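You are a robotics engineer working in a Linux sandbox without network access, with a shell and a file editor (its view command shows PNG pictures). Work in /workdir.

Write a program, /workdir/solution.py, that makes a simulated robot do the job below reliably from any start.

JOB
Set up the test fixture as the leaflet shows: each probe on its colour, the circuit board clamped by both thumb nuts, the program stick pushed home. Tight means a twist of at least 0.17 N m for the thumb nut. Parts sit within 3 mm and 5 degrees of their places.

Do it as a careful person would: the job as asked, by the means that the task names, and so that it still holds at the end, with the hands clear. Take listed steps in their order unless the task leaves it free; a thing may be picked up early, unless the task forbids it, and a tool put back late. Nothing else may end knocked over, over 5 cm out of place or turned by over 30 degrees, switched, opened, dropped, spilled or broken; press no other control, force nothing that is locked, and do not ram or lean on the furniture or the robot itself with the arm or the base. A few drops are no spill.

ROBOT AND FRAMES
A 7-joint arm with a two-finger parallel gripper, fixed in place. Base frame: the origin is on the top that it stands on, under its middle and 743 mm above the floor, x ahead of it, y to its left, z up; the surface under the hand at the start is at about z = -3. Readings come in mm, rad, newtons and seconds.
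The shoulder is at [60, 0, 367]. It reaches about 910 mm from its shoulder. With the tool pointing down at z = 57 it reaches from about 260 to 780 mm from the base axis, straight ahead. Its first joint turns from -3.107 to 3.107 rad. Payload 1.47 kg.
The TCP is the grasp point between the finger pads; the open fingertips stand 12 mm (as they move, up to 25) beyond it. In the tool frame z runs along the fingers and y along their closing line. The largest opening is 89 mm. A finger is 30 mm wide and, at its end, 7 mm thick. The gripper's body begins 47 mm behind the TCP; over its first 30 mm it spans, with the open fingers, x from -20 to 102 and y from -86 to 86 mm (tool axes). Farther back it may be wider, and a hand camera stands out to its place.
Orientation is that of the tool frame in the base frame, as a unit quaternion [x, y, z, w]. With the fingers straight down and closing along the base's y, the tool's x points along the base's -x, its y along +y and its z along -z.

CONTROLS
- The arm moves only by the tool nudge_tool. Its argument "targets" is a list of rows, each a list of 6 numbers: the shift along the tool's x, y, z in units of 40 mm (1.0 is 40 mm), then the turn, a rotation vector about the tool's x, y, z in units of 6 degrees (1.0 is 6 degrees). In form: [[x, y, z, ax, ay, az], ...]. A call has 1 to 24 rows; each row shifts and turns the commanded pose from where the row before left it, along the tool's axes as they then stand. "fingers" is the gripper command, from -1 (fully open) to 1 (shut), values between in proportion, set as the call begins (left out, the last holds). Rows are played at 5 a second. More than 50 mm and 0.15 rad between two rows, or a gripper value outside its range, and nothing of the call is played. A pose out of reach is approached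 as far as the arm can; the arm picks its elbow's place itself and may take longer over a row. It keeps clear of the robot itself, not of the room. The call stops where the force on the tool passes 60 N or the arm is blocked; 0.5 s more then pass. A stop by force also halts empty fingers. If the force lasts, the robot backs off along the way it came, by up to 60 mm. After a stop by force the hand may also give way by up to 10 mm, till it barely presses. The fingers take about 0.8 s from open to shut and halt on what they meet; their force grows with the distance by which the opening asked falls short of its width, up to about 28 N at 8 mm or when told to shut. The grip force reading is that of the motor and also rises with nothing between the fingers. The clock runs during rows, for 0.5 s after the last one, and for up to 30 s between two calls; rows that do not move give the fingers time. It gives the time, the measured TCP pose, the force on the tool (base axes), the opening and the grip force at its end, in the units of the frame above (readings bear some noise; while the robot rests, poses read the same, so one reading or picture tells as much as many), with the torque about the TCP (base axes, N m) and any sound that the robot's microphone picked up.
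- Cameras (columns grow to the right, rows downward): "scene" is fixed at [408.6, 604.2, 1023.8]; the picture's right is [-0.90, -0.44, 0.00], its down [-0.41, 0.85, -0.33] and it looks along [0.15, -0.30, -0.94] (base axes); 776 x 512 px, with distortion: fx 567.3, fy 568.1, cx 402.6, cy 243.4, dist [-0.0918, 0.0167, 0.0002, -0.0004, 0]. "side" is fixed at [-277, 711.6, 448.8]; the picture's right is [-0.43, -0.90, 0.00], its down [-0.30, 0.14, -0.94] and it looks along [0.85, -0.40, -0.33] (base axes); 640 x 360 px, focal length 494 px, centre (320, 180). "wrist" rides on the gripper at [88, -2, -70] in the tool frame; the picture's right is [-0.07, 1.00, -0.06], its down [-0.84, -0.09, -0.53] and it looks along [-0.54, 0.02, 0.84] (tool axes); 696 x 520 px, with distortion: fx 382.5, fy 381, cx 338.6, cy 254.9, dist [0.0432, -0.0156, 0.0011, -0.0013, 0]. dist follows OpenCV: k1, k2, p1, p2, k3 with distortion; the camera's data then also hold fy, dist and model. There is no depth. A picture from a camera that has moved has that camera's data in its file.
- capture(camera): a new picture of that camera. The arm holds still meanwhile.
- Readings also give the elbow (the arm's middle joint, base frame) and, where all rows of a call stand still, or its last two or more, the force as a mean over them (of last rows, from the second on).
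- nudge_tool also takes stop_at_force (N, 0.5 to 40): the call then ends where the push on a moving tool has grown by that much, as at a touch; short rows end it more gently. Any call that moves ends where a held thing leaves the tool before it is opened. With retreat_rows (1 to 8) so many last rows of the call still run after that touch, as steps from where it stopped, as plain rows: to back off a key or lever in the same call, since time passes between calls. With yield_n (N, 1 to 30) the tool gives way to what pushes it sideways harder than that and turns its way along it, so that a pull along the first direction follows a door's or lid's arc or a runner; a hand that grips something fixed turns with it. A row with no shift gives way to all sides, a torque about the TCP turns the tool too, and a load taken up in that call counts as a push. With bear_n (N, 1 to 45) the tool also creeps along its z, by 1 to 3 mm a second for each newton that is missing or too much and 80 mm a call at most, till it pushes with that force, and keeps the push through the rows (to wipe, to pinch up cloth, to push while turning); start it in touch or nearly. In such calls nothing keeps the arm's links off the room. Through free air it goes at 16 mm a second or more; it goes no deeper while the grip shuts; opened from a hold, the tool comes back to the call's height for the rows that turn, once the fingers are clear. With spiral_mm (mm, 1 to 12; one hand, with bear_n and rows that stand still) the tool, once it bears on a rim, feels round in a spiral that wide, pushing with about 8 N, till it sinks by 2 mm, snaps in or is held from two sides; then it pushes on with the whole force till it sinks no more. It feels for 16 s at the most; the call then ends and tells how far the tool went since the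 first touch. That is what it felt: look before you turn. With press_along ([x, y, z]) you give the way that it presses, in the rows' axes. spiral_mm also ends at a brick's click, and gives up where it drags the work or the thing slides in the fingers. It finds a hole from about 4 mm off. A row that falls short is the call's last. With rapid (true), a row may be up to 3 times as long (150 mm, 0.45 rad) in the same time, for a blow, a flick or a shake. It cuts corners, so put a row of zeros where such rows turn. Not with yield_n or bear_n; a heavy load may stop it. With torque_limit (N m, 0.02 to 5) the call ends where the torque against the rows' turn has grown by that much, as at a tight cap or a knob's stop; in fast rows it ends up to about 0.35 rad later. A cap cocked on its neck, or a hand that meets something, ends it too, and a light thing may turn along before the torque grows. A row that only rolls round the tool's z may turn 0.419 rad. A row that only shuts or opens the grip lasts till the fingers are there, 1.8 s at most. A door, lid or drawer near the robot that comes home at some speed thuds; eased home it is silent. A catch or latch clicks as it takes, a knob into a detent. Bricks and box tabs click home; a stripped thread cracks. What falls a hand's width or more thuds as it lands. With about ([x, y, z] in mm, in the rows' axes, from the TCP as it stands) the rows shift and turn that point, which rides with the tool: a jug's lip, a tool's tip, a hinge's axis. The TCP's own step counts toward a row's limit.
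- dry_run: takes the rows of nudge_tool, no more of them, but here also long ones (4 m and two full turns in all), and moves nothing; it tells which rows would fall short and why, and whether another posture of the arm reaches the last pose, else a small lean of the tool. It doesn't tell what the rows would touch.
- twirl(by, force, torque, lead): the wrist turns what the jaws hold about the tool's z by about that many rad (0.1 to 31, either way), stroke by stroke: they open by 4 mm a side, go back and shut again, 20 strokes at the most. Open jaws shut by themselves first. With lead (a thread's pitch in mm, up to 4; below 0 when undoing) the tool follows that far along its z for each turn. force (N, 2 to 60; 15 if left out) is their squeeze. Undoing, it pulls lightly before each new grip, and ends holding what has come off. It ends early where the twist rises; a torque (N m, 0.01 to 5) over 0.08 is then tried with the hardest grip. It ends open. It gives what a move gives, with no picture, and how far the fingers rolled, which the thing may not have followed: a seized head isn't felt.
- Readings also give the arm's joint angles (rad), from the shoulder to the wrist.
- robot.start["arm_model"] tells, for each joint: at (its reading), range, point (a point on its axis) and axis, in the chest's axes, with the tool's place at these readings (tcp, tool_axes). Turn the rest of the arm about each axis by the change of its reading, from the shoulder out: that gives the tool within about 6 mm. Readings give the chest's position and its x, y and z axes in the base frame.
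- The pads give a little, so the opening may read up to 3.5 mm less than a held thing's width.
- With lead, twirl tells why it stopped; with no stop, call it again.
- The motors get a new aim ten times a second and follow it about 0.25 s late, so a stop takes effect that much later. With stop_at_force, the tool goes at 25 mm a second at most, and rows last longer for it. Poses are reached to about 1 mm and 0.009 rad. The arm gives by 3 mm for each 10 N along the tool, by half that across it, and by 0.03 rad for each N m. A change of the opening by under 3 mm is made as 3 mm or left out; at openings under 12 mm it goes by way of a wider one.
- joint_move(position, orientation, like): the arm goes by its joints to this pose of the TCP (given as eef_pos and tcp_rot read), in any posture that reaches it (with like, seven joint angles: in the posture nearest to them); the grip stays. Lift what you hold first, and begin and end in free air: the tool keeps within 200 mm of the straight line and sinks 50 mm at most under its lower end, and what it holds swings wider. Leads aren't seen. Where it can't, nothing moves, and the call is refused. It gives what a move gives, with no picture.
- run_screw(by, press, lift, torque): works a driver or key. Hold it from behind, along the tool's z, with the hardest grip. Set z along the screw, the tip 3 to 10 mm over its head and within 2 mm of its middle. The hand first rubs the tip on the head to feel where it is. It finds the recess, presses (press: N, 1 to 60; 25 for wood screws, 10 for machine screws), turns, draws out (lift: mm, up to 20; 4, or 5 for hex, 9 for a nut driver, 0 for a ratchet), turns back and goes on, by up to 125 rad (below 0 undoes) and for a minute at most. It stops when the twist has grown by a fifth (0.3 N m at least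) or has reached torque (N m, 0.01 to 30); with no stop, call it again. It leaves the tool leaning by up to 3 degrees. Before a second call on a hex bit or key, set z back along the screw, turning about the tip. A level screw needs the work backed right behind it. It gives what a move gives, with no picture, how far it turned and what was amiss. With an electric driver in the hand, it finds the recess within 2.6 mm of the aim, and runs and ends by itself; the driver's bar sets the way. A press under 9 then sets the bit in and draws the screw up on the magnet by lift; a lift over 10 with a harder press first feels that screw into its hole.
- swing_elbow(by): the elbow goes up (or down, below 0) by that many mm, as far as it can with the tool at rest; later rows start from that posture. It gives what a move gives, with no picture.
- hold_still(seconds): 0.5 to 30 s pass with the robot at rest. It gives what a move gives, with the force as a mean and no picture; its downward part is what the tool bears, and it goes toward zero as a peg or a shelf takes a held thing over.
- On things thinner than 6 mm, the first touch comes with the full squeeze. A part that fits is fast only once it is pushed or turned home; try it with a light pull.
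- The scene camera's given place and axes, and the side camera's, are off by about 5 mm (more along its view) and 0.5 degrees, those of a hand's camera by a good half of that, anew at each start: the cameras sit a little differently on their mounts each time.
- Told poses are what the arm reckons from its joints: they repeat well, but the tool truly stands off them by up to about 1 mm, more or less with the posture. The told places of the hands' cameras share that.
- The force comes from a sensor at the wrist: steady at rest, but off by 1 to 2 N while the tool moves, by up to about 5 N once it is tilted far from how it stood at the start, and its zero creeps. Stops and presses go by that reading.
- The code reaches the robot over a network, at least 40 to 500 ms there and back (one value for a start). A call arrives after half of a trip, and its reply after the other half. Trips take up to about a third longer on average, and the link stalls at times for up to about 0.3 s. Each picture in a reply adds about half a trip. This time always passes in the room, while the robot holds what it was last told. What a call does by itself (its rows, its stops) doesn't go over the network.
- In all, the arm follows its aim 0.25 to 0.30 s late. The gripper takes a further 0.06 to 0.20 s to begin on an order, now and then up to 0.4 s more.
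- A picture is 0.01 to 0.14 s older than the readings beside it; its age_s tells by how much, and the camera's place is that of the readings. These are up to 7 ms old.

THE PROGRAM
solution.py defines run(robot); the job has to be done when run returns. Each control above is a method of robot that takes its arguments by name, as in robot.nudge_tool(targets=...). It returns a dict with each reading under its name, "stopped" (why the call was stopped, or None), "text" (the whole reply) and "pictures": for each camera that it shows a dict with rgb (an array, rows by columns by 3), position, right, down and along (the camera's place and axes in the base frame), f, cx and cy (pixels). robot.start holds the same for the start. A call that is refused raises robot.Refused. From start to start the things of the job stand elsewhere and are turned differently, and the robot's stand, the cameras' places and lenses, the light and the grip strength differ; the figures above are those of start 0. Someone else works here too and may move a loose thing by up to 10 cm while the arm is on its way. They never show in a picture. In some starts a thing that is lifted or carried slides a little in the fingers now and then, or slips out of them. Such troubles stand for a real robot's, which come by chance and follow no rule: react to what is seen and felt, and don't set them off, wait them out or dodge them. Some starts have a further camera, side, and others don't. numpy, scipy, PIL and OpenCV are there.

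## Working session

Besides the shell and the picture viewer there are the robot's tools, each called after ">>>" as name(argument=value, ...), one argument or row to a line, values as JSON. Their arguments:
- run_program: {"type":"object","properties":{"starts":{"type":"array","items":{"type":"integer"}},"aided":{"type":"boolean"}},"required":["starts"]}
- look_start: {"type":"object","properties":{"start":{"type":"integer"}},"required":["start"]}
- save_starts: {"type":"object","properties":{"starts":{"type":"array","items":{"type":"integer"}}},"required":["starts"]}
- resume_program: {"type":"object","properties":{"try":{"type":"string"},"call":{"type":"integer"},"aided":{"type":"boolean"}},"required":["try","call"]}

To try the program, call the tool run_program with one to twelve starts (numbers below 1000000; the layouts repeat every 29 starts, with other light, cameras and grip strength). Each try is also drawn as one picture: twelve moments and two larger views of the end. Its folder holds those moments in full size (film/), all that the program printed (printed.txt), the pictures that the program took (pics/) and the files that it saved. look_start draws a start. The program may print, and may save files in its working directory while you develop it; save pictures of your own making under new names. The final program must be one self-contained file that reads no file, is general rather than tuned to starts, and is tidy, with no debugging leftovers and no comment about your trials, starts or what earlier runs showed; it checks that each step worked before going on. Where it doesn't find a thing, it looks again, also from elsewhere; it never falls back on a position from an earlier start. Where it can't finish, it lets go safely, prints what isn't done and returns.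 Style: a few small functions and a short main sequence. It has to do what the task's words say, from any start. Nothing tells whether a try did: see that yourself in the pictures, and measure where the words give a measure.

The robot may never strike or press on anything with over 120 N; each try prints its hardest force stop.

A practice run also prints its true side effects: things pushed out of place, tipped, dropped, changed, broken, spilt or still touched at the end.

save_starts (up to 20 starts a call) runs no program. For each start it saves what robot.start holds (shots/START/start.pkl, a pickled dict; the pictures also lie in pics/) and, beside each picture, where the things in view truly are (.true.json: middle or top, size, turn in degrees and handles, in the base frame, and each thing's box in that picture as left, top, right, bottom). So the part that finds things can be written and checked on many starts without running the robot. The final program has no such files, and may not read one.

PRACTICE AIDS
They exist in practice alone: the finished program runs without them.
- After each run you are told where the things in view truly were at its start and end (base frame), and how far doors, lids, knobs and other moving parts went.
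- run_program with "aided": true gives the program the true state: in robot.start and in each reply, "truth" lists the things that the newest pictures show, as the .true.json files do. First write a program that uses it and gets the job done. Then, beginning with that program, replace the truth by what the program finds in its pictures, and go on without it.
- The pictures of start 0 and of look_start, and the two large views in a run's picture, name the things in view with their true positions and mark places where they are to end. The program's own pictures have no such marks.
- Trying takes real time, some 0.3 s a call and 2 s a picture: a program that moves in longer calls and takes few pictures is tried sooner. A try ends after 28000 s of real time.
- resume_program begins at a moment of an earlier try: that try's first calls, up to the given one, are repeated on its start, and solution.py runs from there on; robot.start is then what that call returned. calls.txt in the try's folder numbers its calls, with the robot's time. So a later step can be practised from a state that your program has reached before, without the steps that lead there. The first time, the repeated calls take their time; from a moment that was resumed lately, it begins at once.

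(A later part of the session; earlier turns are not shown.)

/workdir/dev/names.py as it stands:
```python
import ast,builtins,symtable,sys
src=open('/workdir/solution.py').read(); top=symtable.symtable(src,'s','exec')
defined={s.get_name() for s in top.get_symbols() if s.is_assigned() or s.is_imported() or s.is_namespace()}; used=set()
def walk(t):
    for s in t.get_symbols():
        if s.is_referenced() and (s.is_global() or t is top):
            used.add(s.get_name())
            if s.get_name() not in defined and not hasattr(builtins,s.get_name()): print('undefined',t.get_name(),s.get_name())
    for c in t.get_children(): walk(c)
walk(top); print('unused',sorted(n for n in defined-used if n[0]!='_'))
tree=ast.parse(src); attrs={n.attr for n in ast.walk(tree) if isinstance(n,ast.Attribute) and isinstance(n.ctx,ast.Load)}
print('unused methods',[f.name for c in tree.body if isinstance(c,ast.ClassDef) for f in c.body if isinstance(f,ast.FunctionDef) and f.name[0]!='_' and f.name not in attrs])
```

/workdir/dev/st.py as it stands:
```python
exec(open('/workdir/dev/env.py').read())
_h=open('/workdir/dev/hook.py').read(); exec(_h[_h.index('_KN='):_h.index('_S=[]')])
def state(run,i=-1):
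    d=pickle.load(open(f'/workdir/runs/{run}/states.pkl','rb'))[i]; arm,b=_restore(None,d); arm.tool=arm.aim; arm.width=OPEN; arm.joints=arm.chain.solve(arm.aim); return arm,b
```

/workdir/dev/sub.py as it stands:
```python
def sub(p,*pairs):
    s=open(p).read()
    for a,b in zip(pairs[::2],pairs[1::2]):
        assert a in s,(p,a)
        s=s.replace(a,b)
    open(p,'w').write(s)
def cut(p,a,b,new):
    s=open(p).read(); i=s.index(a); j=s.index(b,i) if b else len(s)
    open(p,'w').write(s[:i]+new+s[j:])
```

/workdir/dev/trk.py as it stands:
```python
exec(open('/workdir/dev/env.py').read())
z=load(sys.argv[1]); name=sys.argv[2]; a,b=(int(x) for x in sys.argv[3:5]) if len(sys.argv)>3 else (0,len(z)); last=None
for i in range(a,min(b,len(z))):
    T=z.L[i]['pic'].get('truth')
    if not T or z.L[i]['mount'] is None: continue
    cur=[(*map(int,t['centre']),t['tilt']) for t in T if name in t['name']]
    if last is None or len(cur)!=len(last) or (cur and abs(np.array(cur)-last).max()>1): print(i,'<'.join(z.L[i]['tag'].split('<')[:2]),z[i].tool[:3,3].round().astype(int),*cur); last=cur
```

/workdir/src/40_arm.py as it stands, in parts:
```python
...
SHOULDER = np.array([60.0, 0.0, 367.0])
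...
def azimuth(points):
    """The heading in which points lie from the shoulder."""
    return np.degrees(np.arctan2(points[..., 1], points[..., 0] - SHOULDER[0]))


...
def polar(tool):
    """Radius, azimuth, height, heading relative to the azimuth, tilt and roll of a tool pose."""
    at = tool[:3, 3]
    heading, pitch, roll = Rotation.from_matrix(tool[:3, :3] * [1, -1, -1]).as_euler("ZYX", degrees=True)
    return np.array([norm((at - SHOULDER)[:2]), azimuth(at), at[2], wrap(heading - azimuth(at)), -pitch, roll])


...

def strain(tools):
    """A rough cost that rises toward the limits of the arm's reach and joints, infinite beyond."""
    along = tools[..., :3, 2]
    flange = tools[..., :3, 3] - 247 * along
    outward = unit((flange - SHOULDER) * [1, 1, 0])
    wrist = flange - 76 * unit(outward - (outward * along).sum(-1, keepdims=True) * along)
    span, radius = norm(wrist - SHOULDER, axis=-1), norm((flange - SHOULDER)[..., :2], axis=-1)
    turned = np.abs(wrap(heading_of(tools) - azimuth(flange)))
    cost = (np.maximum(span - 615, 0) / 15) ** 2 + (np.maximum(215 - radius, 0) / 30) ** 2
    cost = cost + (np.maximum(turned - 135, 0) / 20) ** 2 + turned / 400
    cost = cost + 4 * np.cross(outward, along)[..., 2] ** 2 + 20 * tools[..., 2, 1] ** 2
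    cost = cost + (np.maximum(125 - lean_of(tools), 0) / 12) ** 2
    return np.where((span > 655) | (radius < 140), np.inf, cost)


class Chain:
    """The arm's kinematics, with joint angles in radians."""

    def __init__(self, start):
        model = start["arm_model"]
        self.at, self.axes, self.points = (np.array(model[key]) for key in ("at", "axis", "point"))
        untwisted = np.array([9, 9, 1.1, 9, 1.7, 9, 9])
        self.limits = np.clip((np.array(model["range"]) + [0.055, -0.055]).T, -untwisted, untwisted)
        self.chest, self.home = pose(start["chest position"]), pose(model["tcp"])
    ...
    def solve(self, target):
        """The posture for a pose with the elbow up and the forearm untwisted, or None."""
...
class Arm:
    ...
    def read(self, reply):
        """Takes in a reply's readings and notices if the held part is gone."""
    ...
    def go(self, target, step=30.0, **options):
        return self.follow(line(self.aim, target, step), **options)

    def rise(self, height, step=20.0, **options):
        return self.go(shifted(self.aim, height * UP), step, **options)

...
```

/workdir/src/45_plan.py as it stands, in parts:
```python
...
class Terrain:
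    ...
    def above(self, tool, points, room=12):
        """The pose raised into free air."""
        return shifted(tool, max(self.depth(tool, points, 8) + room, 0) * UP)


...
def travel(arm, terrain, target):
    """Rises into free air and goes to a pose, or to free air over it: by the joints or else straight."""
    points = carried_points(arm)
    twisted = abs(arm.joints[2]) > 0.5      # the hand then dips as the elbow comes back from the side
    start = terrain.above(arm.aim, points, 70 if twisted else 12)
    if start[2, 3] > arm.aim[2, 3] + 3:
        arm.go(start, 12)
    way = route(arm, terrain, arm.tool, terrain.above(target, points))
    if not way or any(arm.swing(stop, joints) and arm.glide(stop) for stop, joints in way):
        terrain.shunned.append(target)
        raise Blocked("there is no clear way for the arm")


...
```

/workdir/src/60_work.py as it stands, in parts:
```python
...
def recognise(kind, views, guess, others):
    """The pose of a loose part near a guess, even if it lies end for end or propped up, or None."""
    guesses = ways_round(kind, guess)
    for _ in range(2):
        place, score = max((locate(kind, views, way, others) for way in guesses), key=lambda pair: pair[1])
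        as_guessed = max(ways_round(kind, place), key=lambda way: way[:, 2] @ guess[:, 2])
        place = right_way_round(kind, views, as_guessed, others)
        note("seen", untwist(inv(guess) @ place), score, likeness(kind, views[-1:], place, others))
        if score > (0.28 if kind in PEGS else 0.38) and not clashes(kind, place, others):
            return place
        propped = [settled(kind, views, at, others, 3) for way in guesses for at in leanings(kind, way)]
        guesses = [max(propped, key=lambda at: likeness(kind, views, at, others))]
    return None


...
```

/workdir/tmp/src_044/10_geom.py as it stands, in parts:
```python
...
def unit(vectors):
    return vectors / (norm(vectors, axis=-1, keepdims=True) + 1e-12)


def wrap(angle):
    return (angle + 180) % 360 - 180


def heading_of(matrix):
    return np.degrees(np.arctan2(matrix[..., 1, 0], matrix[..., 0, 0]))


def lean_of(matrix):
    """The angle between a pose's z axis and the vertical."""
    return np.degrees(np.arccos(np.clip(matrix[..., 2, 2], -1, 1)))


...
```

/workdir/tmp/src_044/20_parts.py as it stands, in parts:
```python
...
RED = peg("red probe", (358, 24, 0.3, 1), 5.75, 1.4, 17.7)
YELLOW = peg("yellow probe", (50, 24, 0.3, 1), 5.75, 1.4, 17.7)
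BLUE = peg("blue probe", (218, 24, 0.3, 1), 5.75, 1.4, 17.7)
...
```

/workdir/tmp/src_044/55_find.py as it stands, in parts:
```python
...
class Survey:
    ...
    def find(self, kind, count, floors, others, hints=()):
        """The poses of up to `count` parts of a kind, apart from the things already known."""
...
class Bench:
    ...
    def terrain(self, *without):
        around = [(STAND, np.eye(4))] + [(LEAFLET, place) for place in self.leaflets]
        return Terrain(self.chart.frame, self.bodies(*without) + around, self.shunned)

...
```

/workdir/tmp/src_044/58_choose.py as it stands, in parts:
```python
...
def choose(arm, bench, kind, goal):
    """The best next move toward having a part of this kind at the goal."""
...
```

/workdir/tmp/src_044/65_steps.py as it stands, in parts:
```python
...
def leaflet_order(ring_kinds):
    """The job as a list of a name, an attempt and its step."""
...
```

```bash
cd /workdir && nproc; export OMP_NUM_THREADS=1 OPENBLAS_NUM_THREADS=1; ls tmp/*fuzz* tmp/fz* 2>/dev/null; N=$(nproc); for i in 0 1 2 3; do (timeout 520 python tmp/fuzz.py $((1000+i*100)) $((1030+i*100)) > tmp/fzA$i.txt 2>&1 &) ; done; sleep 15; python - <<'E'
import sys; sys.path.insert(0,'dev')
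from sub import *
cut('src/40_arm.py','def strain(','class Chain','''def strain(tools):
    """A rough cost that rises toward the limits of the arm's reach and joints, infinite beyond."""
    along = tools[..., :3, 2]
    flange = tools[..., :3, 3] - 247 * along
    outward = unit((flange - SHOULDER) * [1, 1, 0])
    wrist = flange - 76 * unit(outward - (outward * along).sum(-1, keepdims=True) * along) - SHOULDER
    span, radius = norm(wrist, axis=-1), norm((flange - SHOULDER)[..., :2], axis=-1)
    hand_slope, arm_slope = (np.arctan2((way * outward).sum(-1), -way[..., 2]) for way in (along, wrist))
    cocked = hand_slope - arm_slope + np.arccos(np.minimum((span + 34700 / span) / 702, 1)) + 0.22     # off the forearm
    turned = np.abs(wrap(heading_of(tools) - azimuth(flange)))
    excesses = [(span - 615) / 15, (215 - radius) / 30, (turned - 135) / 20, (cocked - 1.3) / 0.1,
                (125 - lean_of(tools)) / 12]
    cost = (np.maximum(excesses, 0) ** 2).sum(0) + turned / 400
    cost = cost + 4 * np.cross(outward, along)[..., 2] ** 2 + 20 * tools[..., 2, 1] ** 2
    return np.where((span > 655) | (radius < 140) | (cocked > 1.52), np.inf, cost)


''')
sub('src/45_plan.py','''    start = terrain.above(arm.aim, points, 70 if twisted else 12)
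    if start[2, 3] > arm.aim[2, 3] + 3:
        arm.go(start, 12)
''','''    for _ in range(2):
        if (lift := terrain.above(arm.tool, points, 70 if twisted else 12)[2, 3] - arm.height) > 3:
            arm.rise(lift, 12)
''')
E
sleep 500; cat tmp/fzA*.txt | wc -l; cat tmp/fzA*.txt | grep -v " ok "
```

```text
2
tmp/fuzz.py
tmp/fz0.txt
tmp/fz1.txt
tmp/fzv.py
100
1002 LOST 025_start21 carrier plate moved plate 0 [] 8
1014 LOST 025_start21 carrier plate moved plate 0 [] 5
1019 LOST 039_start65 locating pin moved pin 1 [] 73
1022 LOST 025_start49 red probe moved probe 1 [] 52
1108 LOST 025_start49 carrier plate moved plate 0 [] 12
1118 LOST 025_start6 carrier plate moved plate 0 [] 6
1123 LOST 039_start63 carrier plate moved plate 0 [] 7
1206 LOST 039_start62 locating pin moved pin 1 [] 81
1211 LOST 025_start49 carrier plate moved plate 0 [] 12
1226 LOST 039_start21 carrier plate moved plate 0 [] 7
1227 LOST 025_start8 carrier plate moved plate 0 [] 12
1306 LOST 025_start8 yellow probe moved probe 1 [] 67
```

```bash
cd /workdir && export OMP_NUM_THREADS=1 OPENBLAS_NUM_THREADS=1; for i in 0 1 2 3; do (timeout 560 python tmp/fuzz.py $((1000+i*100)) $((1030+i*100)) > tmp/fzB$i.txt 2>&1 &) ; done; sleep 565; python - <<'E'
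import glob
def rd(p): return {l.split()[0]:' '.join(l.split()[1:-1]) for f in glob.glob(p) for l in open(f)}
A,B=rd('tmp/fzA*.txt'),rd('tmp/fzB*.txt'); print(len(A),len(B))
for k in B:
    if k in A and A[k]!=B[k] or not k.isdigit(): print(k,A.get(k),'->',B[k].split()[0],B[k][B[k].find('['):])
E
```

```text
105 106
```

```bash
cd /workdir && cat > tmp/r2.py <<'E'
exec(open('/workdir/dev/st.py').read())
order=leaflet_order([RED,YELLOW,BLUE,BLUE,RED,YELLOW])
for a in sys.argv[1:]:
    run,i=a.split(':'); i=int(i); arm,b=state(run,i); step=order[i-1][2]; t=time.time()
    for _ in range(4):
        p=choose(arm,b,step.kind,b.fixture@step.seat); f,l=p.part.place@p.grip,p.goal@p.grip
        print(run,p.part.kind.name,round(p.cost,1),polar(f)[[0,3,4]].round(),arm.chain.solve(f),polar(l)[[0,3,4]].round(),arm.chain.solve(l))
        if p.final: break
        b.shunned.append(f); p.part.place=p.goal
E
python tmp/r2.py 052_start63:10 052_start1053:17 052_start1055:17 052_start6:17; grep -E "^\[(115|119|120|122)\]" runs/052_start6/log.txt | cut -c1-600;  grep -E "^\[(18|20|22|80|83|89)\]" runs/052_start1053/log.txt | cut -c1-500; python dev/trk.py 052_start1053 'locating pin' | head -14
```

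```text
052_start63 spacer sleeve 21.0 [403. 118.  -9.] [ 0.41  0.54 -0.27  2.5  -0.19  0.06 -1.78] [501. -13.  -5.] [0.75 0.68 0.01 2.   0.03 0.54 0.2 ]
052_start63 spacer sleeve 14.1 [496. -14.  55.] [ 0.95  1.05 -0.    2.37  0.37 -1.22  0.13] [ 392. -153.  -35.] [-0.02  0.67  0.07  2.72 -0.59 -0.77  2.84]
052_start1053 program stick 29.1 [685. 108.   0.] [ 0.21  1.17  0.    1.06  0.    0.91 -1.89] [446.  96.  -0.] [-0.1   0.55 -0.    2.3  -0.    0.29 -1.67]
052_start1053 program stick 11.5 [427.   6.  50.] [-0.2   1.    0.    2.61 -0.15 -1.33 -0.09] [492. -54. -40.] [-0.05  0.88  0.07  1.58  0.42  1.26  0.5 ]
052_start1055 program stick 24.8 [330. -70.  16.] [ 0.15  0.38 -0.12  2.61 -1.29  0.23  2.49] [370.  68.  15.] [ 0.22  0.43  0.19  2.53  1.08  0.19 -2.26]
052_start1055 program stick 11.2 [ 378. -115.   70.] [ 0.94  1.05 -0.1   1.69 -0.6   1.5   2.83] [410.  82. -20.] [ 0.4   0.45 -0.1   2.34 -0.61  0.53 -0.75]
052_start6 program stick 12.0 [299.  62. -20.] [ 0.79  0.37 -0.1   2.61 -0.61  0.44 -0.38] [ 401. -124.   70.] [ 0.9   1.09 -0.08  1.5  -0.52  1.66  2.79]
[115] == program stick 11.97 True 1367.90 | seen (0.1 0 0.3 0.2 0 0) 0.54 0.54 | deeper (0 -0.1 -2.7) | grip 20.00 (0.6 -0.3 0.9) | weight -0.83 | hold (-0.2 0 -0.1) (-0.1 0.5 0) 0.24 (-9.4 0 3.6) (0.3 2.9 0.1) 0.39 | fixture (0.2 0.1 -0.1 -0.3) 0.55 | place 3.20 0.00 | met (-1 -0.1 6.4) (-0.1 0.1 -0.1) (-6 -3 7) stopped in row 3: the force on the tool  (0.9 1 -0.1 1.5 -0.5 1.7 2.8)
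[119] !! the hand met something on its way down | hold (0 0 0) (0 0 0) 0.17 (-0.4 -0.1 -1.2) (0.3 -4.8 0.2) 0.21
[120] == program stick 11.97 True 1450.10 | seen (1.6 -1.1 -15.3 0.4 0.7 5.5) 0.45 0.51
[122] !! the program stick lies otherwise than planned for
[122] == program stick 10.35 True 1459.20 | seen (-2 0.5 -3.3 -1 0.1 0) 0.65 0.67 | deeper (0 0 0.6) | grip 20.90 (0.1 -0.4 0.9) | weight 0.03 | hold (0 -0.1 0) (0 0.2 0) 0.51 (0 -0.2 0.1) (0.1 3.9 0) 0.54 | fixture (0.1 0.1 0.1 0.1) 0.52 | place 0.58 0.00 | heard snap | press (0.3 0 0.9) (-1.3 0.3 14.9) | inspect (-0.5 0.4 -0.5 0 0 -2.1) 0.58
[18] == secure locating pin 0.52 | seen (0.1 1.6 -1.7 5.3 -0.3 0) 0.51 0.48 | deeper (0 -0.3 -0.2) | grip 0.00 (0.1 -0.2 0) | lift 0.00 (0.1 -0.2 0) None
[20] !! the locating pin did not come up freely
[20] == secure locating pin 1.30 | seen (-1.5 4.3 0.8 0 0 0) 0.03 0.03 | seen (-4.9 0.9 -5.1 29.4 20.1 -10.3) 0.12 0.17
[22] !! the locating pin is not where it was seen | fixture (0.1 -0.1 -0.2 0.1) 0.68
[80] == locating pin 28.97 False 486.00 | seen (0.2 0.4 -0.1 1.6 0 -0.1) 0.39 0.37 | deeper (0.1 0.6 -2.1) | grip 11.50 (0.2 0 1.1) | weight -0.06 | hold (0 -0.1 -0.1) (0 0.2 0) 0.40 (0.1 -0.1 -0.3) (0.1 3.2 -0.3) 0.46
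[83] == locating pin 21.24 True 534.90 | seen (0.9 -0.5 1.4 -0.4 0 0) 0.38 0.36 | deeper (-0.2 -0.5 -1.9) | grip 11.50 (0.1 -0.2 0.7) | weight -0.19 | hold (-0.2 0 -0.2) (0.1 -0.3 0) 0.33 (-0.1 -0.1 -0.3) (-0.4 -2.2 0.2) 0.35 | fixture (-0.3 0 -0.3 0) 0.63 | place 9.43 4.01 | press (-0.1 0.2 6.4) (0.2 -0.1 -0.1) | down (-0.3 0.2 3.9) (0.4 0.3 -0.1) | inspect (-2.2 1.8 -1.6 0 0 0) 0.09
[89] !! the locating pin is not in its place | fixture (0.5 -0.2 -0.1 -0.1) 0.67
2 find_fixture<explore [455  62 391] (388, -244, 32, 6) (331, -199, 33, 0)
20 look_from<sights [ 370 -218  105] (429, -281, 5, 90) (331, -199, 33, 0)
21 sights<look_closer [ 387 -244   75] (424, -291, 5, 90) (331, -199, 33, 0)
76 look_from<sights [446 100 149] (425, -291, 5, 90) (441, 110, 129, 0)
77 sights<bring [431  50  90] (425, -291, 5, 90) (427, 59, 71, 0)
78 look_from<sights [404  89 109] (425, -291, 5, 90) (427, 59, 43, 0)
82 put_aside<fetch [504 -51  51] (501, -46, 30, 88) (427, 59, 43, 0)
83 look_from<sights [ 473 -152   61] (502, -46, 17, 90) (427, 59, 43, 0)
85 look_from<sights [486 106 144] (471, 99, 126, 0) (427, 59, 43, 0)
86 sights<bring [482 155 133] (468, 148, 114, 0) (427, 59, 43, 0)
87 look_from<sights [462 138 116] (469, 148, 43, 0) (427, 59, 43, 0)
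```

```bash
cd /workdir && python dev/final.py | cut -c1-200 && cp solution.py tmp/final_053.py && rm -rf tmp/src_053 && cp -r src tmp/src_053
```

```text
unused ['run']
unused methods []
1914 lines; long: []
no doc: ['shifted', 'unit', 'wrap', 'heading_of', 'circle', 'rectangle', 'tip_corners', 'Part', 'is_upright', 'let_go', 'run', 'width', 'turns', 'smooth', 'field', 'project', 'misfit', 'cells', 'index
longest: [(19, 'update'), (22, 'plans'), (23, 'calibrate'), (24, 'handle_grips'), (24, 'refine'), (24, 'take')]
[]
```

>>> run_program(
  starts=[1063,1064,1066,1067,1068,1069,1070,1071,1072,1073],
)

```text
start 1063: the program ran to its end; ended at 1477 s after 910 calls; force stops 0; side effects: none; picture: runs/053_start1063/film.png
truly, at the start (base frame, mm): red probe middle [645.0, 281.0, 27.0], turned -91.0 degrees; yellow probe middle [737.0, 287.0, 27.0], turned -176.0 degrees; blue probe middle [783.0, 291.0, 27.0], turned -94.0 degrees; blue probe middle [695.0, 234.0, 27.0], turned -22.0 degrees; red probe middle [787.0, 241.0, 27.0], turned 96.0 degrees; yellow probe middle [691.0, 284.0, 27.0], turned 39.0 degrees; locating pin middle [741.0, 238.0, 31.0], turned 122.0 degrees; locating pin middle [649.0, 231.0, 31.0], turned -178.0 degrees; spacer sleeve middle [555.0, 18.0, 17.0], turned 72.0 degrees; spacer sleeve middle [293.0, 262.0, 17.0], turned -122.0 degrees; carrier plate middle [725.0, 101.0, 24.0], turned 28.0 degrees; circuit board middle [259.0, 57.0, 28.0], turned -176.0 degrees; clamp bridge middle [253.0, 147.0, 23.0], turned 23.0 degrees; thumb nut middle [426.0, 290.0, 17.0], turned 136.0 degrees; thumb nut middle [311.0, 224.0, 17.0], turned -180.0 degrees; program stick middle [243.0, 198.0, 16.0], turned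 -128.0 degrees
truly, at the end (base frame, mm): red probe middle [521.0, 83.0, 37.0], turned -107.0 degrees; yellow probe middle [463.0, 108.0, 37.0], turned 41.0 degrees; blue probe middle [519.0, 112.0, 37.0], turned -72.0 degrees; blue probe middle [465.0, 79.0, 37.0], turned -83.0 degrees; red probe middle [491.0, 110.0, 37.0], turned 96.0 degrees; yellow probe middle [493.0, 80.0, 37.0], turned 61.0 degrees; locating pin middle [447.0, 83.0, 41.0], turned 90.0 degrees; locating pin middle [539.0, 118.0, 41.0], turned -122.0 degrees; spacer sleeve middle [560.0, 101.0, 41.0], turned 33.0 degrees; spacer sleeve middle [425.0, 91.0, 41.0], turned -73.0 degrees; carrier plate middle [492.0, 96.0, 50.0], turned -176.0 degrees; circuit board middle [492.0, 95.0, 59.0], turned -176.0 degrees; clamp bridge middle [493.0, 95.0, 67.0], turned 4.0 degrees; thumb nut middle [424.0, 91.0, 87.0], turned 154.0 degrees; thumb nut middle [560.0, 101.0, 88.0], turned -100.0 degrees; program stick middle [426.0, 144.0, 46.0], turned 5.0 degrees
The fixture is set up.

start 1064: the program ran to its end; ended at 1541 s after 890 calls; force stops 0; side effects: none; picture: runs/053_start1064/film.png
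truly, at the start (base frame, mm): red probe middle [838.0, 212.0, 26.0], turned 3.0 degrees; yellow probe middle [747.0, 204.0, 26.0], turned 56.0 degrees; blue probe middle [793.0, 208.0, 26.0], turned 49.0 degrees; blue probe middle [751.0, 155.0, 26.0], turned 66.0 degrees; red probe middle [842.0, 162.0, 26.0], turned 52.0 degrees; yellow probe middle [796.0, 158.0, 26.0], turned -157.0 degrees; locating pin middle [701.0, 201.0, 30.0], turned -29.0 degrees; locating pin middle [705.0, 151.0, 30.0], turned 14.0 degrees; spacer sleeve middle [533.0, -54.0, 15.0], turned -162.0 degrees; spacer sleeve middle [554.0, 215.0, 15.0], turned -89.0 degrees; carrier plate middle [783.0, 23.0, 23.0], turned 36.0 degrees; circuit board middle [317.0, -13.0, 27.0], turned 180.0 degrees; clamp bridge middle [316.0, 46.0, 21.0], turned -6.0 degrees; thumb nut middle [509.0, 218.0, 16.0], turned 73.0 degrees; thumb nut middle [342.0, 207.0, 16.0], turned 12.0 degrees; program stick middle [295.0, 103.0, 14.0], turned 70.0 degrees
truly, at the end (base frame, mm): red probe middle [545.0, 30.0, 36.0], turned 1.0 degrees; yellow probe middle [546.0, 0.0, 36.0], turned -95.0 degrees; blue probe middle [573.0, 32.0, 36.0], turned 56.0 degrees; blue probe middle [518.0, -2.0, 36.0], turned -43.0 degrees; red probe middle [575.0, 1.0, 36.0], turned 42.0 degrees; yellow probe middle [516.0, 28.0, 36.0], turned 54.0 degrees; locating pin middle [500.0, 3.0, 40.0], turned -59.0 degrees; locating pin middle [592.0, 37.0, 40.0], turned 76.0 degrees; spacer sleeve middle [478.0, 11.0, 39.0], turned -85.0 degrees; spacer sleeve middle [613.0, 19.0, 39.0], turned -130.0 degrees; carrier plate middle [545.0, 14.0, 48.0], turned -177.0 degrees; circuit board middle [545.0, 15.0, 57.0], turned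 -177.0 degrees; clamp bridge middle [546.0, 14.0, 66.0], turned 3.0 degrees; thumb nut middle [477.0, 11.0, 86.0], turned 61.0 degrees; thumb nut middle [613.0, 18.0, 86.0], turned 147.0 degrees; program stick middle [480.0, 64.0, 45.0], turned 4.0 degrees
Setback: the thumb nut is not where it was seen
The fixture is set up.

start 1066: the program ran to its end; ended at 1586 s after 931 calls; force stops 0; side effects: none; picture: runs/053_start1066/film.png
truly, at the start (base frame, mm): red probe middle [688.0, 324.0, 29.0], turned 163.0 degrees; yellow probe middle [734.0, 325.0, 29.0], turned -74.0 degrees; blue probe middle [782.0, 253.0, 29.0], turned 35.0 degrees; blue probe middle [734.0, 275.0, 29.0], turned -40.0 degrees; red probe middle [642.0, 273.0, 29.0], turned -145.0 degrees; yellow probe middle [642.0, 323.0, 29.0], turned -74.0 degrees; locating pin middle [693.0, 250.0, 31.0], turned 54.0 degrees; locating pin middle [780.0, 325.0, 33.0], turned -172.0 degrees; spacer sleeve middle [443.0, 43.0, 8.0], turned 176.0 degrees; spacer sleeve middle [305.0, 193.0, 19.0], turned 111.0 degrees; carrier plate middle [714.0, 136.0, 26.0], turned -158.0 degrees; circuit board middle [261.0, 114.0, 30.0], turned 168.0 degrees; clamp bridge middle [354.0, 264.0, 25.0], turned -93.0 degrees; thumb nut middle [423.0, 332.0, 19.0], turned 167.0 degrees; thumb nut middle [276.0, 334.0, 19.0], turned 22.0 degrees; program stick middle [241.0, 302.0, 36.0], turned -174.0 degrees
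truly, at the end (base frame, mm): red probe middle [477.0, 161.0, 39.0], turned 154.0 degrees; yellow probe middle [449.0, 160.0, 39.0], turned 54.0 degrees; blue probe middle [506.0, 162.0, 39.0], turned 36.0 degrees; blue probe middle [450.0, 131.0, 39.0], turned -50.0 degrees; red probe middle [506.0, 132.0, 39.0], turned -152.0 degrees; yellow probe middle [478.0, 131.0, 39.0], turned -63.0 degrees; locating pin middle [525.0, 167.0, 43.0], turned 105.0 degrees; locating pin middle [432.0, 136.0, 43.0], turned -31.0 degrees; spacer sleeve middle [410.0, 145.0, 43.0], turned -22.0 degrees; spacer sleeve middle [546.0, 147.0, 43.0], turned 60.0 degrees; carrier plate middle [478.0, 146.0, 52.0], turned -179.0 degrees; circuit board middle [478.0, 146.0, 61.0], turned -178.0 degrees; clamp bridge middle [478.0, 146.0, 69.0], turned -179.0 degrees; thumb nut middle [546.0, 148.0, 90.0], turned -125.0 degrees; thumb nut middle [410.0, 145.0, 89.0], turned 10.0 degrees; program stick middle [415.0, 198.0, 48.0], turned -179.0 degrees
Setback: the spacer sleeve lies otherwise than planned for
Setback: no spacer sleeve was found that the hand can take
The fixture is set up.

start 1067: the program ran to its end; ended at 1511 s after 856 calls; force stops 0; side effects: none; picture: runs/053_start1067/film.png
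truly, at the start (base frame, mm): red probe middle [729.0, 256.0, 27.0], turned -100.0 degrees; yellow probe middle [722.0, 328.0, 27.0], turned -37.0 degrees; blue probe middle [613.0, 308.0, 25.0], turned 168.0 degrees; blue probe middle [638.0, 235.0, 27.0], turned -163.0 degrees; red probe middle [683.0, 257.0, 27.0], turned -46.0 degrees; yellow probe middle [684.0, 307.0, 27.0], turned 55.0 degrees; locating pin middle [775.0, 255.0, 32.0], turned -128.0 degrees; locating pin middle [776.0, 305.0, 32.0], turned -147.0 degrees; spacer sleeve middle [468.0, 293.0, 17.0], turned 130.0 degrees; spacer sleeve middle [465.0, 341.0, 17.0], turned 45.0 degrees; carrier plate middle [699.0, 119.0, 25.0], turned 32.0 degrees; circuit board middle [233.0, 121.0, 28.0], turned 179.0 degrees; clamp bridge middle [236.0, 195.0, 23.0], turned -8.0 degrees; thumb nut middle [411.0, 305.0, 18.0], turned -133.0 degrees; thumb nut middle [380.0, 346.0, 18.0], turned 123.0 degrees; program stick middle [338.0, 164.0, 16.0], turned -42.0 degrees
truly, at the end (base frame, mm): red probe middle [469.0, 152.0, 37.0], turned -91.0 degrees; yellow probe middle [468.0, 122.0, 37.0], turned -33.0 degrees; blue probe middle [440.0, 122.0, 37.0], turned 164.0 degrees; blue probe middle [496.0, 151.0, 37.0], turned -163.0 degrees; red probe middle [496.0, 121.0, 37.0], turned -57.0 degrees; yellow probe middle [441.0, 152.0, 37.0], turned 25.0 degrees; locating pin middle [516.0, 154.0, 42.0], turned 173.0 degrees; locating pin middle [422.0, 128.0, 42.0], turned -7.0 degrees; spacer sleeve middle [401.0, 137.0, 41.0], turned 99.0 degrees; spacer sleeve middle [536.0, 135.0, 41.0], turned -15.0 degrees; carrier plate middle [469.0, 136.0, 50.0], turned 179.0 degrees; circuit board middle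 [468.0, 135.0, 59.0], turned 179.0 degrees; clamp bridge middle [468.0, 136.0, 67.0], turned -1.0 degrees; thumb nut middle [536.0, 135.0, 88.0], turned -75.0 degrees; thumb nut middle [400.0, 138.0, 88.0], turned 129.0 degrees; program stick middle [407.0, 190.0, 47.0], turned -2.0 degrees
The fixture is set up.

start 1068: the program ran to its end; ended at 1414 s after 823 calls; force stops 0; side effects: none; picture: runs/053_start1068/film.png
truly, at the start (base frame, mm): red probe middle [2.0, -449.0, 25.0], turned 171.0 degrees; yellow probe middle [139.0, -465.0, 25.0], turned -55.0 degrees; blue probe middle [48.0, -454.0, 25.0], turned 56.0 degrees; blue probe middle [99.0, -410.0, 25.0], turned -7.0 degrees; red probe middle [8.0, -399.0, 25.0], turned -7.0 degrees; yellow probe middle [54.0, -404.0, 25.0], turned -7.0 degrees; locating pin middle [93.0, -459.0, 29.0], turned -30.0 degrees; locating pin middle [144.0, -392.0, 29.0], turned 38.0 degrees; spacer sleeve middle [470.0, -534.0, 14.0], turned 115.0 degrees; spacer sleeve middle [285.0, -503.0, 14.0], turned -168.0 degrees; carrier plate middle [96.0, -269.0, 22.0], turned -12.0 degrees; circuit board middle [560.0, -318.0, 26.0], turned -7.0 degrees; clamp bridge middle [550.0, -407.0, 20.0], turned -162.0 degrees; thumb nut middle [339.0, -491.0, 15.0], turned 159.0 degrees; thumb nut middle [420.0, -526.0, 15.0], turned 74.0 degrees; program stick middle [447.0, -473.0, 13.0], turned -127.0 degrees
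truly, at the end (base frame, mm): red probe middle [296.0, -292.0, 35.0], turned -118.0 degrees; yellow probe middle [348.0, -329.0, 35.0], turned -168.0 degrees; blue probe middle [293.0, -322.0, 35.0], turned 26.0 degrees; blue probe middle [352.0, -298.0, 35.0], turned 94.0 degrees; red probe middle [321.0, -325.0, 35.0], turned 41.0 degrees; yellow probe middle [324.0, -296.0, 35.0], turned 122.0 degrees; locating pin middle [272.0, -323.0, 39.0], turned -62.0 degrees; locating pin middle [369.0, -307.0, 39.0], turned 79.0 degrees; spacer sleeve middle [390.0, -317.0, 38.0], turned 134.0 degrees; spacer sleeve middle [254.0, -302.0, 38.0], turned -157.0 degrees; carrier plate middle [322.0, -310.0, 48.0], turned -7.0 degrees; circuit board middle [321.0, -310.0, 56.0], turned -7.0 degrees; clamp bridge middle [321.0, -310.0, 65.0], turned 173.0 degrees; thumb nut middle [255.0, -302.0, 85.0], turned -78.0 degrees; thumb nut middle [390.0, -318.0, 85.0], turned 120.0 degrees; program stick middle [377.0, -370.0, 44.0], turned 173.0 degrees
The fixture is set up.

start 1069: the program ran to its end; ended at 1564 s after 838 calls; force stops 2, the hardest at 122 N; side effects: none; picture: runs/053_start1069/film.png
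truly, at the start (base frame, mm): red probe middle [737.0, 176.0, 20.0], turned -175.0 degrees; yellow probe middle [691.0, 176.0, 20.0], turned -42.0 degrees; blue probe middle [644.0, 225.0, 20.0], turned 96.0 degrees; blue probe middle [783.0, 177.0, 20.0], turned 162.0 degrees; red probe middle [690.0, 226.0, 20.0], turned 167.0 degrees; yellow probe middle [726.0, 251.0, 18.0], turned -65.0 degrees; locating pin middle [782.0, 227.0, 24.0], turned -41.0 degrees; locating pin middle [645.0, 175.0, 24.0], turned -2.0 degrees; spacer sleeve middle [565.0, 244.0, 9.0], turned -63.0 degrees; spacer sleeve middle [403.0, -31.0, 9.0], turned 104.0 degrees; carrier plate middle [716.0, 35.0, 17.0], turned 150.0 degrees; circuit board middle [241.0, 34.0, 21.0], turned -1.0 degrees; clamp bridge middle [238.0, 131.0, 15.0], turned 7.0 degrees; thumb nut middle [365.0, 259.0, 10.0], turned 163.0 degrees; thumb nut middle [336.0, 183.0, 10.0], turned 27.0 degrees; program stick middle [284.0, 195.0, 8.0], turned 138.0 degrees
truly, at the end (base frame, mm): red probe middle [478.0, 62.0, 30.0], turned 175.0 degrees; yellow probe middle [479.0, 32.0, 30.0], turned -7.0 degrees; blue probe middle [451.0, 32.0, 30.0], turned 96.0 degrees; blue probe middle [506.0, 63.0, 30.0], turned 173.0 degrees; red probe middle [506.0, 33.0, 30.0], turned 144.0 degrees; yellow probe middle [450.0, 62.0, 30.0], turned -82.0 degrees; locating pin middle [433.0, 38.0, 34.0], turned -85.0 degrees; locating pin middle [527.0, 67.0, 34.0], turned 49.0 degrees; spacer sleeve middle [546.0, 48.0, 33.0], turned -114.0 degrees; spacer sleeve middle [411.0, 47.0, 33.0], turned 94.0 degrees; carrier plate middle [478.0, 47.0, 43.0], turned -179.0 degrees; circuit board middle [479.0, 47.0, 51.0],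 turned -180.0 degrees; clamp bridge middle [479.0, 47.0, 60.0], turned 1.0 degrees; thumb nut middle [546.0, 48.0, 80.0], turned -111.0 degrees; thumb nut middle [410.0, 47.0, 80.0], turned 56.0 degrees; program stick middle [416.0, 100.0, 39.0], turned 0.0 degrees
The fixture is set up.

start 1070: the program ran to its end; ended at 1486 s after 909 calls; force stops 0; side effects: none; picture: runs/053_start1070/film.png
truly, at the start (base frame, mm): red probe middle [720.0, 216.0, 24.0], turned 89.0 degrees; yellow probe middle [766.0, 266.0, 24.0], turned -93.0 degrees; blue probe middle [674.0, 266.0, 24.0], turned 176.0 degrees; blue probe middle [749.0, 194.0, 24.0], turned 31.0 degrees; red probe middle [720.0, 266.0, 24.0], turned -60.0 degrees; yellow probe middle [674.0, 216.0, 24.0], turned -108.0 degrees; locating pin middle [812.0, 216.0, 28.0], turned 42.0 degrees; locating pin middle [812.0, 266.0, 28.0], turned 152.0 degrees; spacer sleeve middle [483.0, -12.0, 3.0], turned 158.0 degrees; spacer sleeve middle [359.0, 61.0, 14.0], turned 122.0 degrees; carrier plate middle [746.0, 84.0, 21.0], turned -21.0 degrees; circuit board middle [273.0, 70.0, 25.0], turned -180.0 degrees; clamp bridge middle [268.0, 151.0, 20.0], turned 166.0 degrees; thumb nut middle [400.0, 298.0, 14.0], turned -58.0 degrees; thumb nut middle [336.0, 234.0, 14.0], turned 48.0 degrees; program stick middle [312.0, 297.0, 13.0], turned 126.0 degrees
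truly, at the end (base frame, mm): red probe middle [536.0, 77.0, 34.0], turned 81.0 degrees; yellow probe middle [480.0, 107.0, 34.0], turned 49.0 degrees; blue probe middle [480.0, 77.0, 34.0], turned -113.0 degrees; blue probe middle [535.0, 107.0, 34.0], turned 34.0 degrees; red probe middle [508.0, 107.0, 34.0], turned -49.0 degrees; yellow probe middle [508.0, 77.0, 34.0], turned -88.0 degrees; locating pin middle [462.0, 82.0, 38.0], turned -177.0 degrees; locating pin middle [556.0, 111.0, 38.0], turned 94.0 degrees; spacer sleeve middle [439.0, 92.0, 38.0], turned 176.0 degrees; spacer sleeve middle [576.0, 93.0, 38.0], turned 112.0 degrees; carrier plate middle [509.0, 91.0, 47.0], turned -180.0 degrees; circuit board middle [508.0, 91.0, 56.0], turned -180.0 degrees; clamp bridge middle [509.0, 92.0, 64.0], turned -180.0 degrees; thumb nut middle [440.0, 92.0, 84.0], turned -50.0 degrees; thumb nut middle [576.0, 92.0, 85.0], turned 131.0 degrees; program stick middle [446.0, 145.0, 43.0], turned 1.0 degrees
The fixture is set up.

start 1071: the program ran to its end; ended at 1291 s after 817 calls; force stops 0; side effects: none; picture: runs/053_start1071/film.png
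truly, at the start (base frame, mm): red probe middle [760.0, 298.0, 25.0], turned -100.0 degrees; yellow probe middle [714.0, 295.0, 25.0], turned -85.0 degrees; blue probe middle [622.0, 288.0, 25.0], turned -44.0 degrees; blue probe middle [672.0, 242.0, 25.0], turned -176.0 degrees; red probe middle [668.0, 291.0, 25.0], turned 99.0 degrees; yellow probe middle [717.0, 245.0, 25.0], turned 39.0 degrees; locating pin middle [626.0, 238.0, 30.0], turned 87.0 degrees; locating pin middle [763.0, 248.0, 30.0], turned 30.0 degrees; spacer sleeve middle [510.0, 281.0, 15.0], turned -100.0 degrees; spacer sleeve middle [283.0, 257.0, 15.0], turned 177.0 degrees; carrier plate middle [702.0, 113.0, 23.0], turned -164.0 degrees; circuit board middle [236.0, 65.0, 26.0], turned -176.0 degrees; clamp bridge middle [261.0, 159.0, 21.0], turned 3.0 degrees; thumb nut middle [400.0, 302.0, 16.0], turned -149.0 degrees; thumb nut middle [265.0, 290.0, 16.0], turned 29.0 degrees; program stick middle [228.0, 205.0, 14.0], turned -148.0 degrees
truly, at the end (base frame, mm): red probe middle [467.0, 118.0, 35.0], turned -110.0 degrees; yellow probe middle [439.0, 117.0, 35.0], turned -102.0 degrees; blue probe middle [495.0, 121.0, 35.0], turned -49.0 degrees; blue probe middle [441.0, 86.0, 35.0], turned -173.0 degrees; red probe middle [497.0, 91.0, 35.0], turned 92.0 degrees; yellow probe middle [470.0, 89.0, 35.0], turned 60.0 degrees; locating pin middle [515.0, 126.0, 40.0], turned 140.0 degrees; locating pin middle [423.0, 91.0, 40.0], turned 180.0 degrees; spacer sleeve middle [536.0, 109.0, 39.0], turned -150.0 degrees; spacer sleeve middle [400.0, 99.0, 39.0], turned 96.0 degrees; carrier plate middle [469.0, 103.0, 48.0], turned -176.0 degrees; circuit board middle [468.0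, 104.0, 57.0], turned -175.0 degrees; clamp bridge middle [469.0, 103.0, 65.0], turned 4.0 degrees; thumb nut middle [536.0, 109.0, 86.0], turned -56.0 degrees; thumb nut middle [401.0, 99.0, 86.0], turned 29.0 degrees; program stick middle [403.0, 152.0, 45.0], turned 4.0 degrees
The fixture is set up.

start 1072: the program ran to its end; ended at 1571 s after 858 calls; force stops 0; side effects: none; picture: runs/053_start1072/film.png
truly, at the start (base frame, mm): red probe middle [691.0, 144.0, 28.0], turned 165.0 degrees; yellow probe middle [777.0, 225.0, 26.0], turned -161.0 degrees; blue probe middle [828.0, 151.0, 28.0], turned -178.0 degrees; blue probe middle [736.0, 146.0, 28.0], turned -177.0 degrees; red probe middle [734.0, 196.0, 28.0], turned -35.0 degrees; yellow probe middle [688.0, 194.0, 28.0], turned 117.0 degrees; locating pin middle [782.0, 148.0, 32.0], turned 153.0 degrees; locating pin middle [826.0, 201.0, 32.0], turned -86.0 degrees; spacer sleeve middle [298.0, 203.0, 17.0], turned -25.0 degrees; spacer sleeve middle [373.0, 209.0, 17.0], turned 59.0 degrees; carrier plate middle [765.0, 8.0, 25.0], turned -165.0 degrees; circuit board middle [303.0, -30.0, 28.0], turned 19.0 degrees; clamp bridge middle [279.0, 68.0, 23.0], turned 1.0 degrees; thumb nut middle [418.0, 152.0, 18.0], turned -163.0 degrees; thumb nut middle [345.0, 133.0, 18.0], turned 148.0 degrees; program stick middle [301.0, 108.0, 16.0], turned -7.0 degrees
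truly, at the end (base frame, mm): red probe middle [556.0, 0.0, 38.0], turned 153.0 degrees; yellow probe middle [499.0, 26.0, 38.0], turned 50.0 degrees; blue probe middle [555.0, 29.0, 37.0], turned -169.0 degrees; blue probe middle [501.0, -4.0, 37.0], turned -59.0 degrees; red probe middle [527.0, 28.0, 38.0], turned -43.0 degrees; yellow probe middle [528.0, -2.0, 38.0], turned -41.0 degrees; locating pin middle [575.0, 35.0, 42.0], turned 25.0 degrees; locating pin middle [482.0, 2.0, 42.0], turned 66.0 degrees; spacer sleeve middle [460.0, 9.0, 41.0], turned -118.0 degrees; spacer sleeve middle [596.0, 17.0, 41.0], turned 4.0 degrees; carrier plate middle [527.0, 13.0, 50.0], turned -177.0 degrees; circuit board middle [528.0, 13.0, 59.0], turned -177.0 degrees; clamp bridge middle [528.0, 13.0, 67.0], turned 3.0 degrees; thumb nut middle [596.0, 17.0, 88.0], turned -111.0 degrees; thumb nut middle [460.0, 9.0, 88.0], turned -173.0 degrees; program stick middle [463.0, 62.0, 47.0], turned 3.0 degrees
Setback: there is no clear way for the arm
The fixture is set up.

start 1073: the program ran to its end; ended at 1336 s after 793 calls; force stops 0; side effects: none; picture: runs/053_start1073/film.png
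truly, at the start (base frame, mm): red probe middle [725.0, 288.0, 27.0], turned -102.0 degrees; yellow probe middle [771.0, 293.0, 27.0], turned 66.0 degrees; blue probe middle [680.0, 282.0, 27.0], turned -173.0 degrees; blue probe middle [686.0, 233.0, 27.0], turned -173.0 degrees; red probe middle [777.0, 244.0, 27.0], turned -173.0 degrees; yellow probe middle [736.0, 212.0, 25.0], turned -157.0 degrees; locating pin middle [634.0, 277.0, 31.0], turned -173.0 degrees; locating pin middle [640.0, 227.0, 31.0], turned -173.0 degrees; spacer sleeve middle [337.0, 67.0, 16.0], turned -67.0 degrees; spacer sleeve middle [340.0, 194.0, 16.0], turned -127.0 degrees; carrier plate middle [728.0, 103.0, 24.0], turned 15.0 degrees; circuit board middle [259.0, 35.0, 28.0], turned -141.0 degrees; clamp bridge middle [253.0, 119.0, 22.0], turned 12.0 degrees; thumb nut middle [401.0, 252.0, 17.0], turned -36.0 degrees; thumb nut middle [343.0, 263.0, 17.0], turned -124.0 degrees; program stick middle [246.0, 168.0, 15.0], turned 164.0 degrees
truly, at the end (base frame, mm): red probe middle [515.0, 77.0, 37.0], turned -121.0 degrees; yellow probe middle [455.0, 99.0, 37.0], turned 48.0 degrees; blue probe middle [460.0, 69.0, 37.0], turned -172.0 degrees; blue probe middle [511.0, 107.0, 37.0], turned -163.0 degrees; red probe middle [483.0, 102.0, 37.0], turned -172.0 degrees; yellow probe middle [487.0, 73.0, 37.0], turned -126.0 degrees; locating pin middle [530.0, 114.0, 41.0], turned -118.0 degrees; locating pin middle [441.0, 72.0, 41.0], turned 152.0 degrees; spacer sleeve middle [418.0, 78.0, 40.0], turned -116.0 degrees; spacer sleeve middle [552.0, 98.0, 40.0], turned -173.0 degrees; carrier plate middle [486.0, 88.0, 50.0], turned -172.0 degrees; circuit board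 middle [486.0, 88.0, 58.0], turned -172.0 degrees; clamp bridge middle [485.0, 88.0, 67.0], turned 8.0 degrees; thumb nut middle [552.0, 98.0, 87.0], turned 62.0 degrees; thumb nut middle [417.0, 78.0, 87.0], turned -125.0 degrees; program stick middle [416.0, 132.0, 46.0], turned 9.0 degrees
The fixture is set up.
```

```bash
cd /workdir; ls runs/053_start1069; cat runs/053_start1069/printed.txt | tail -30; grep -n -i -E "stop|force" runs/053_start1069/calls.txt | head -30; wc -l runs/053_start1069/calls.txt
```

```text
calls.txt
film
film.png
pics
printed.txt
solution.py
The fixture is set up.
838 runs/053_start1069/calls.txt
```

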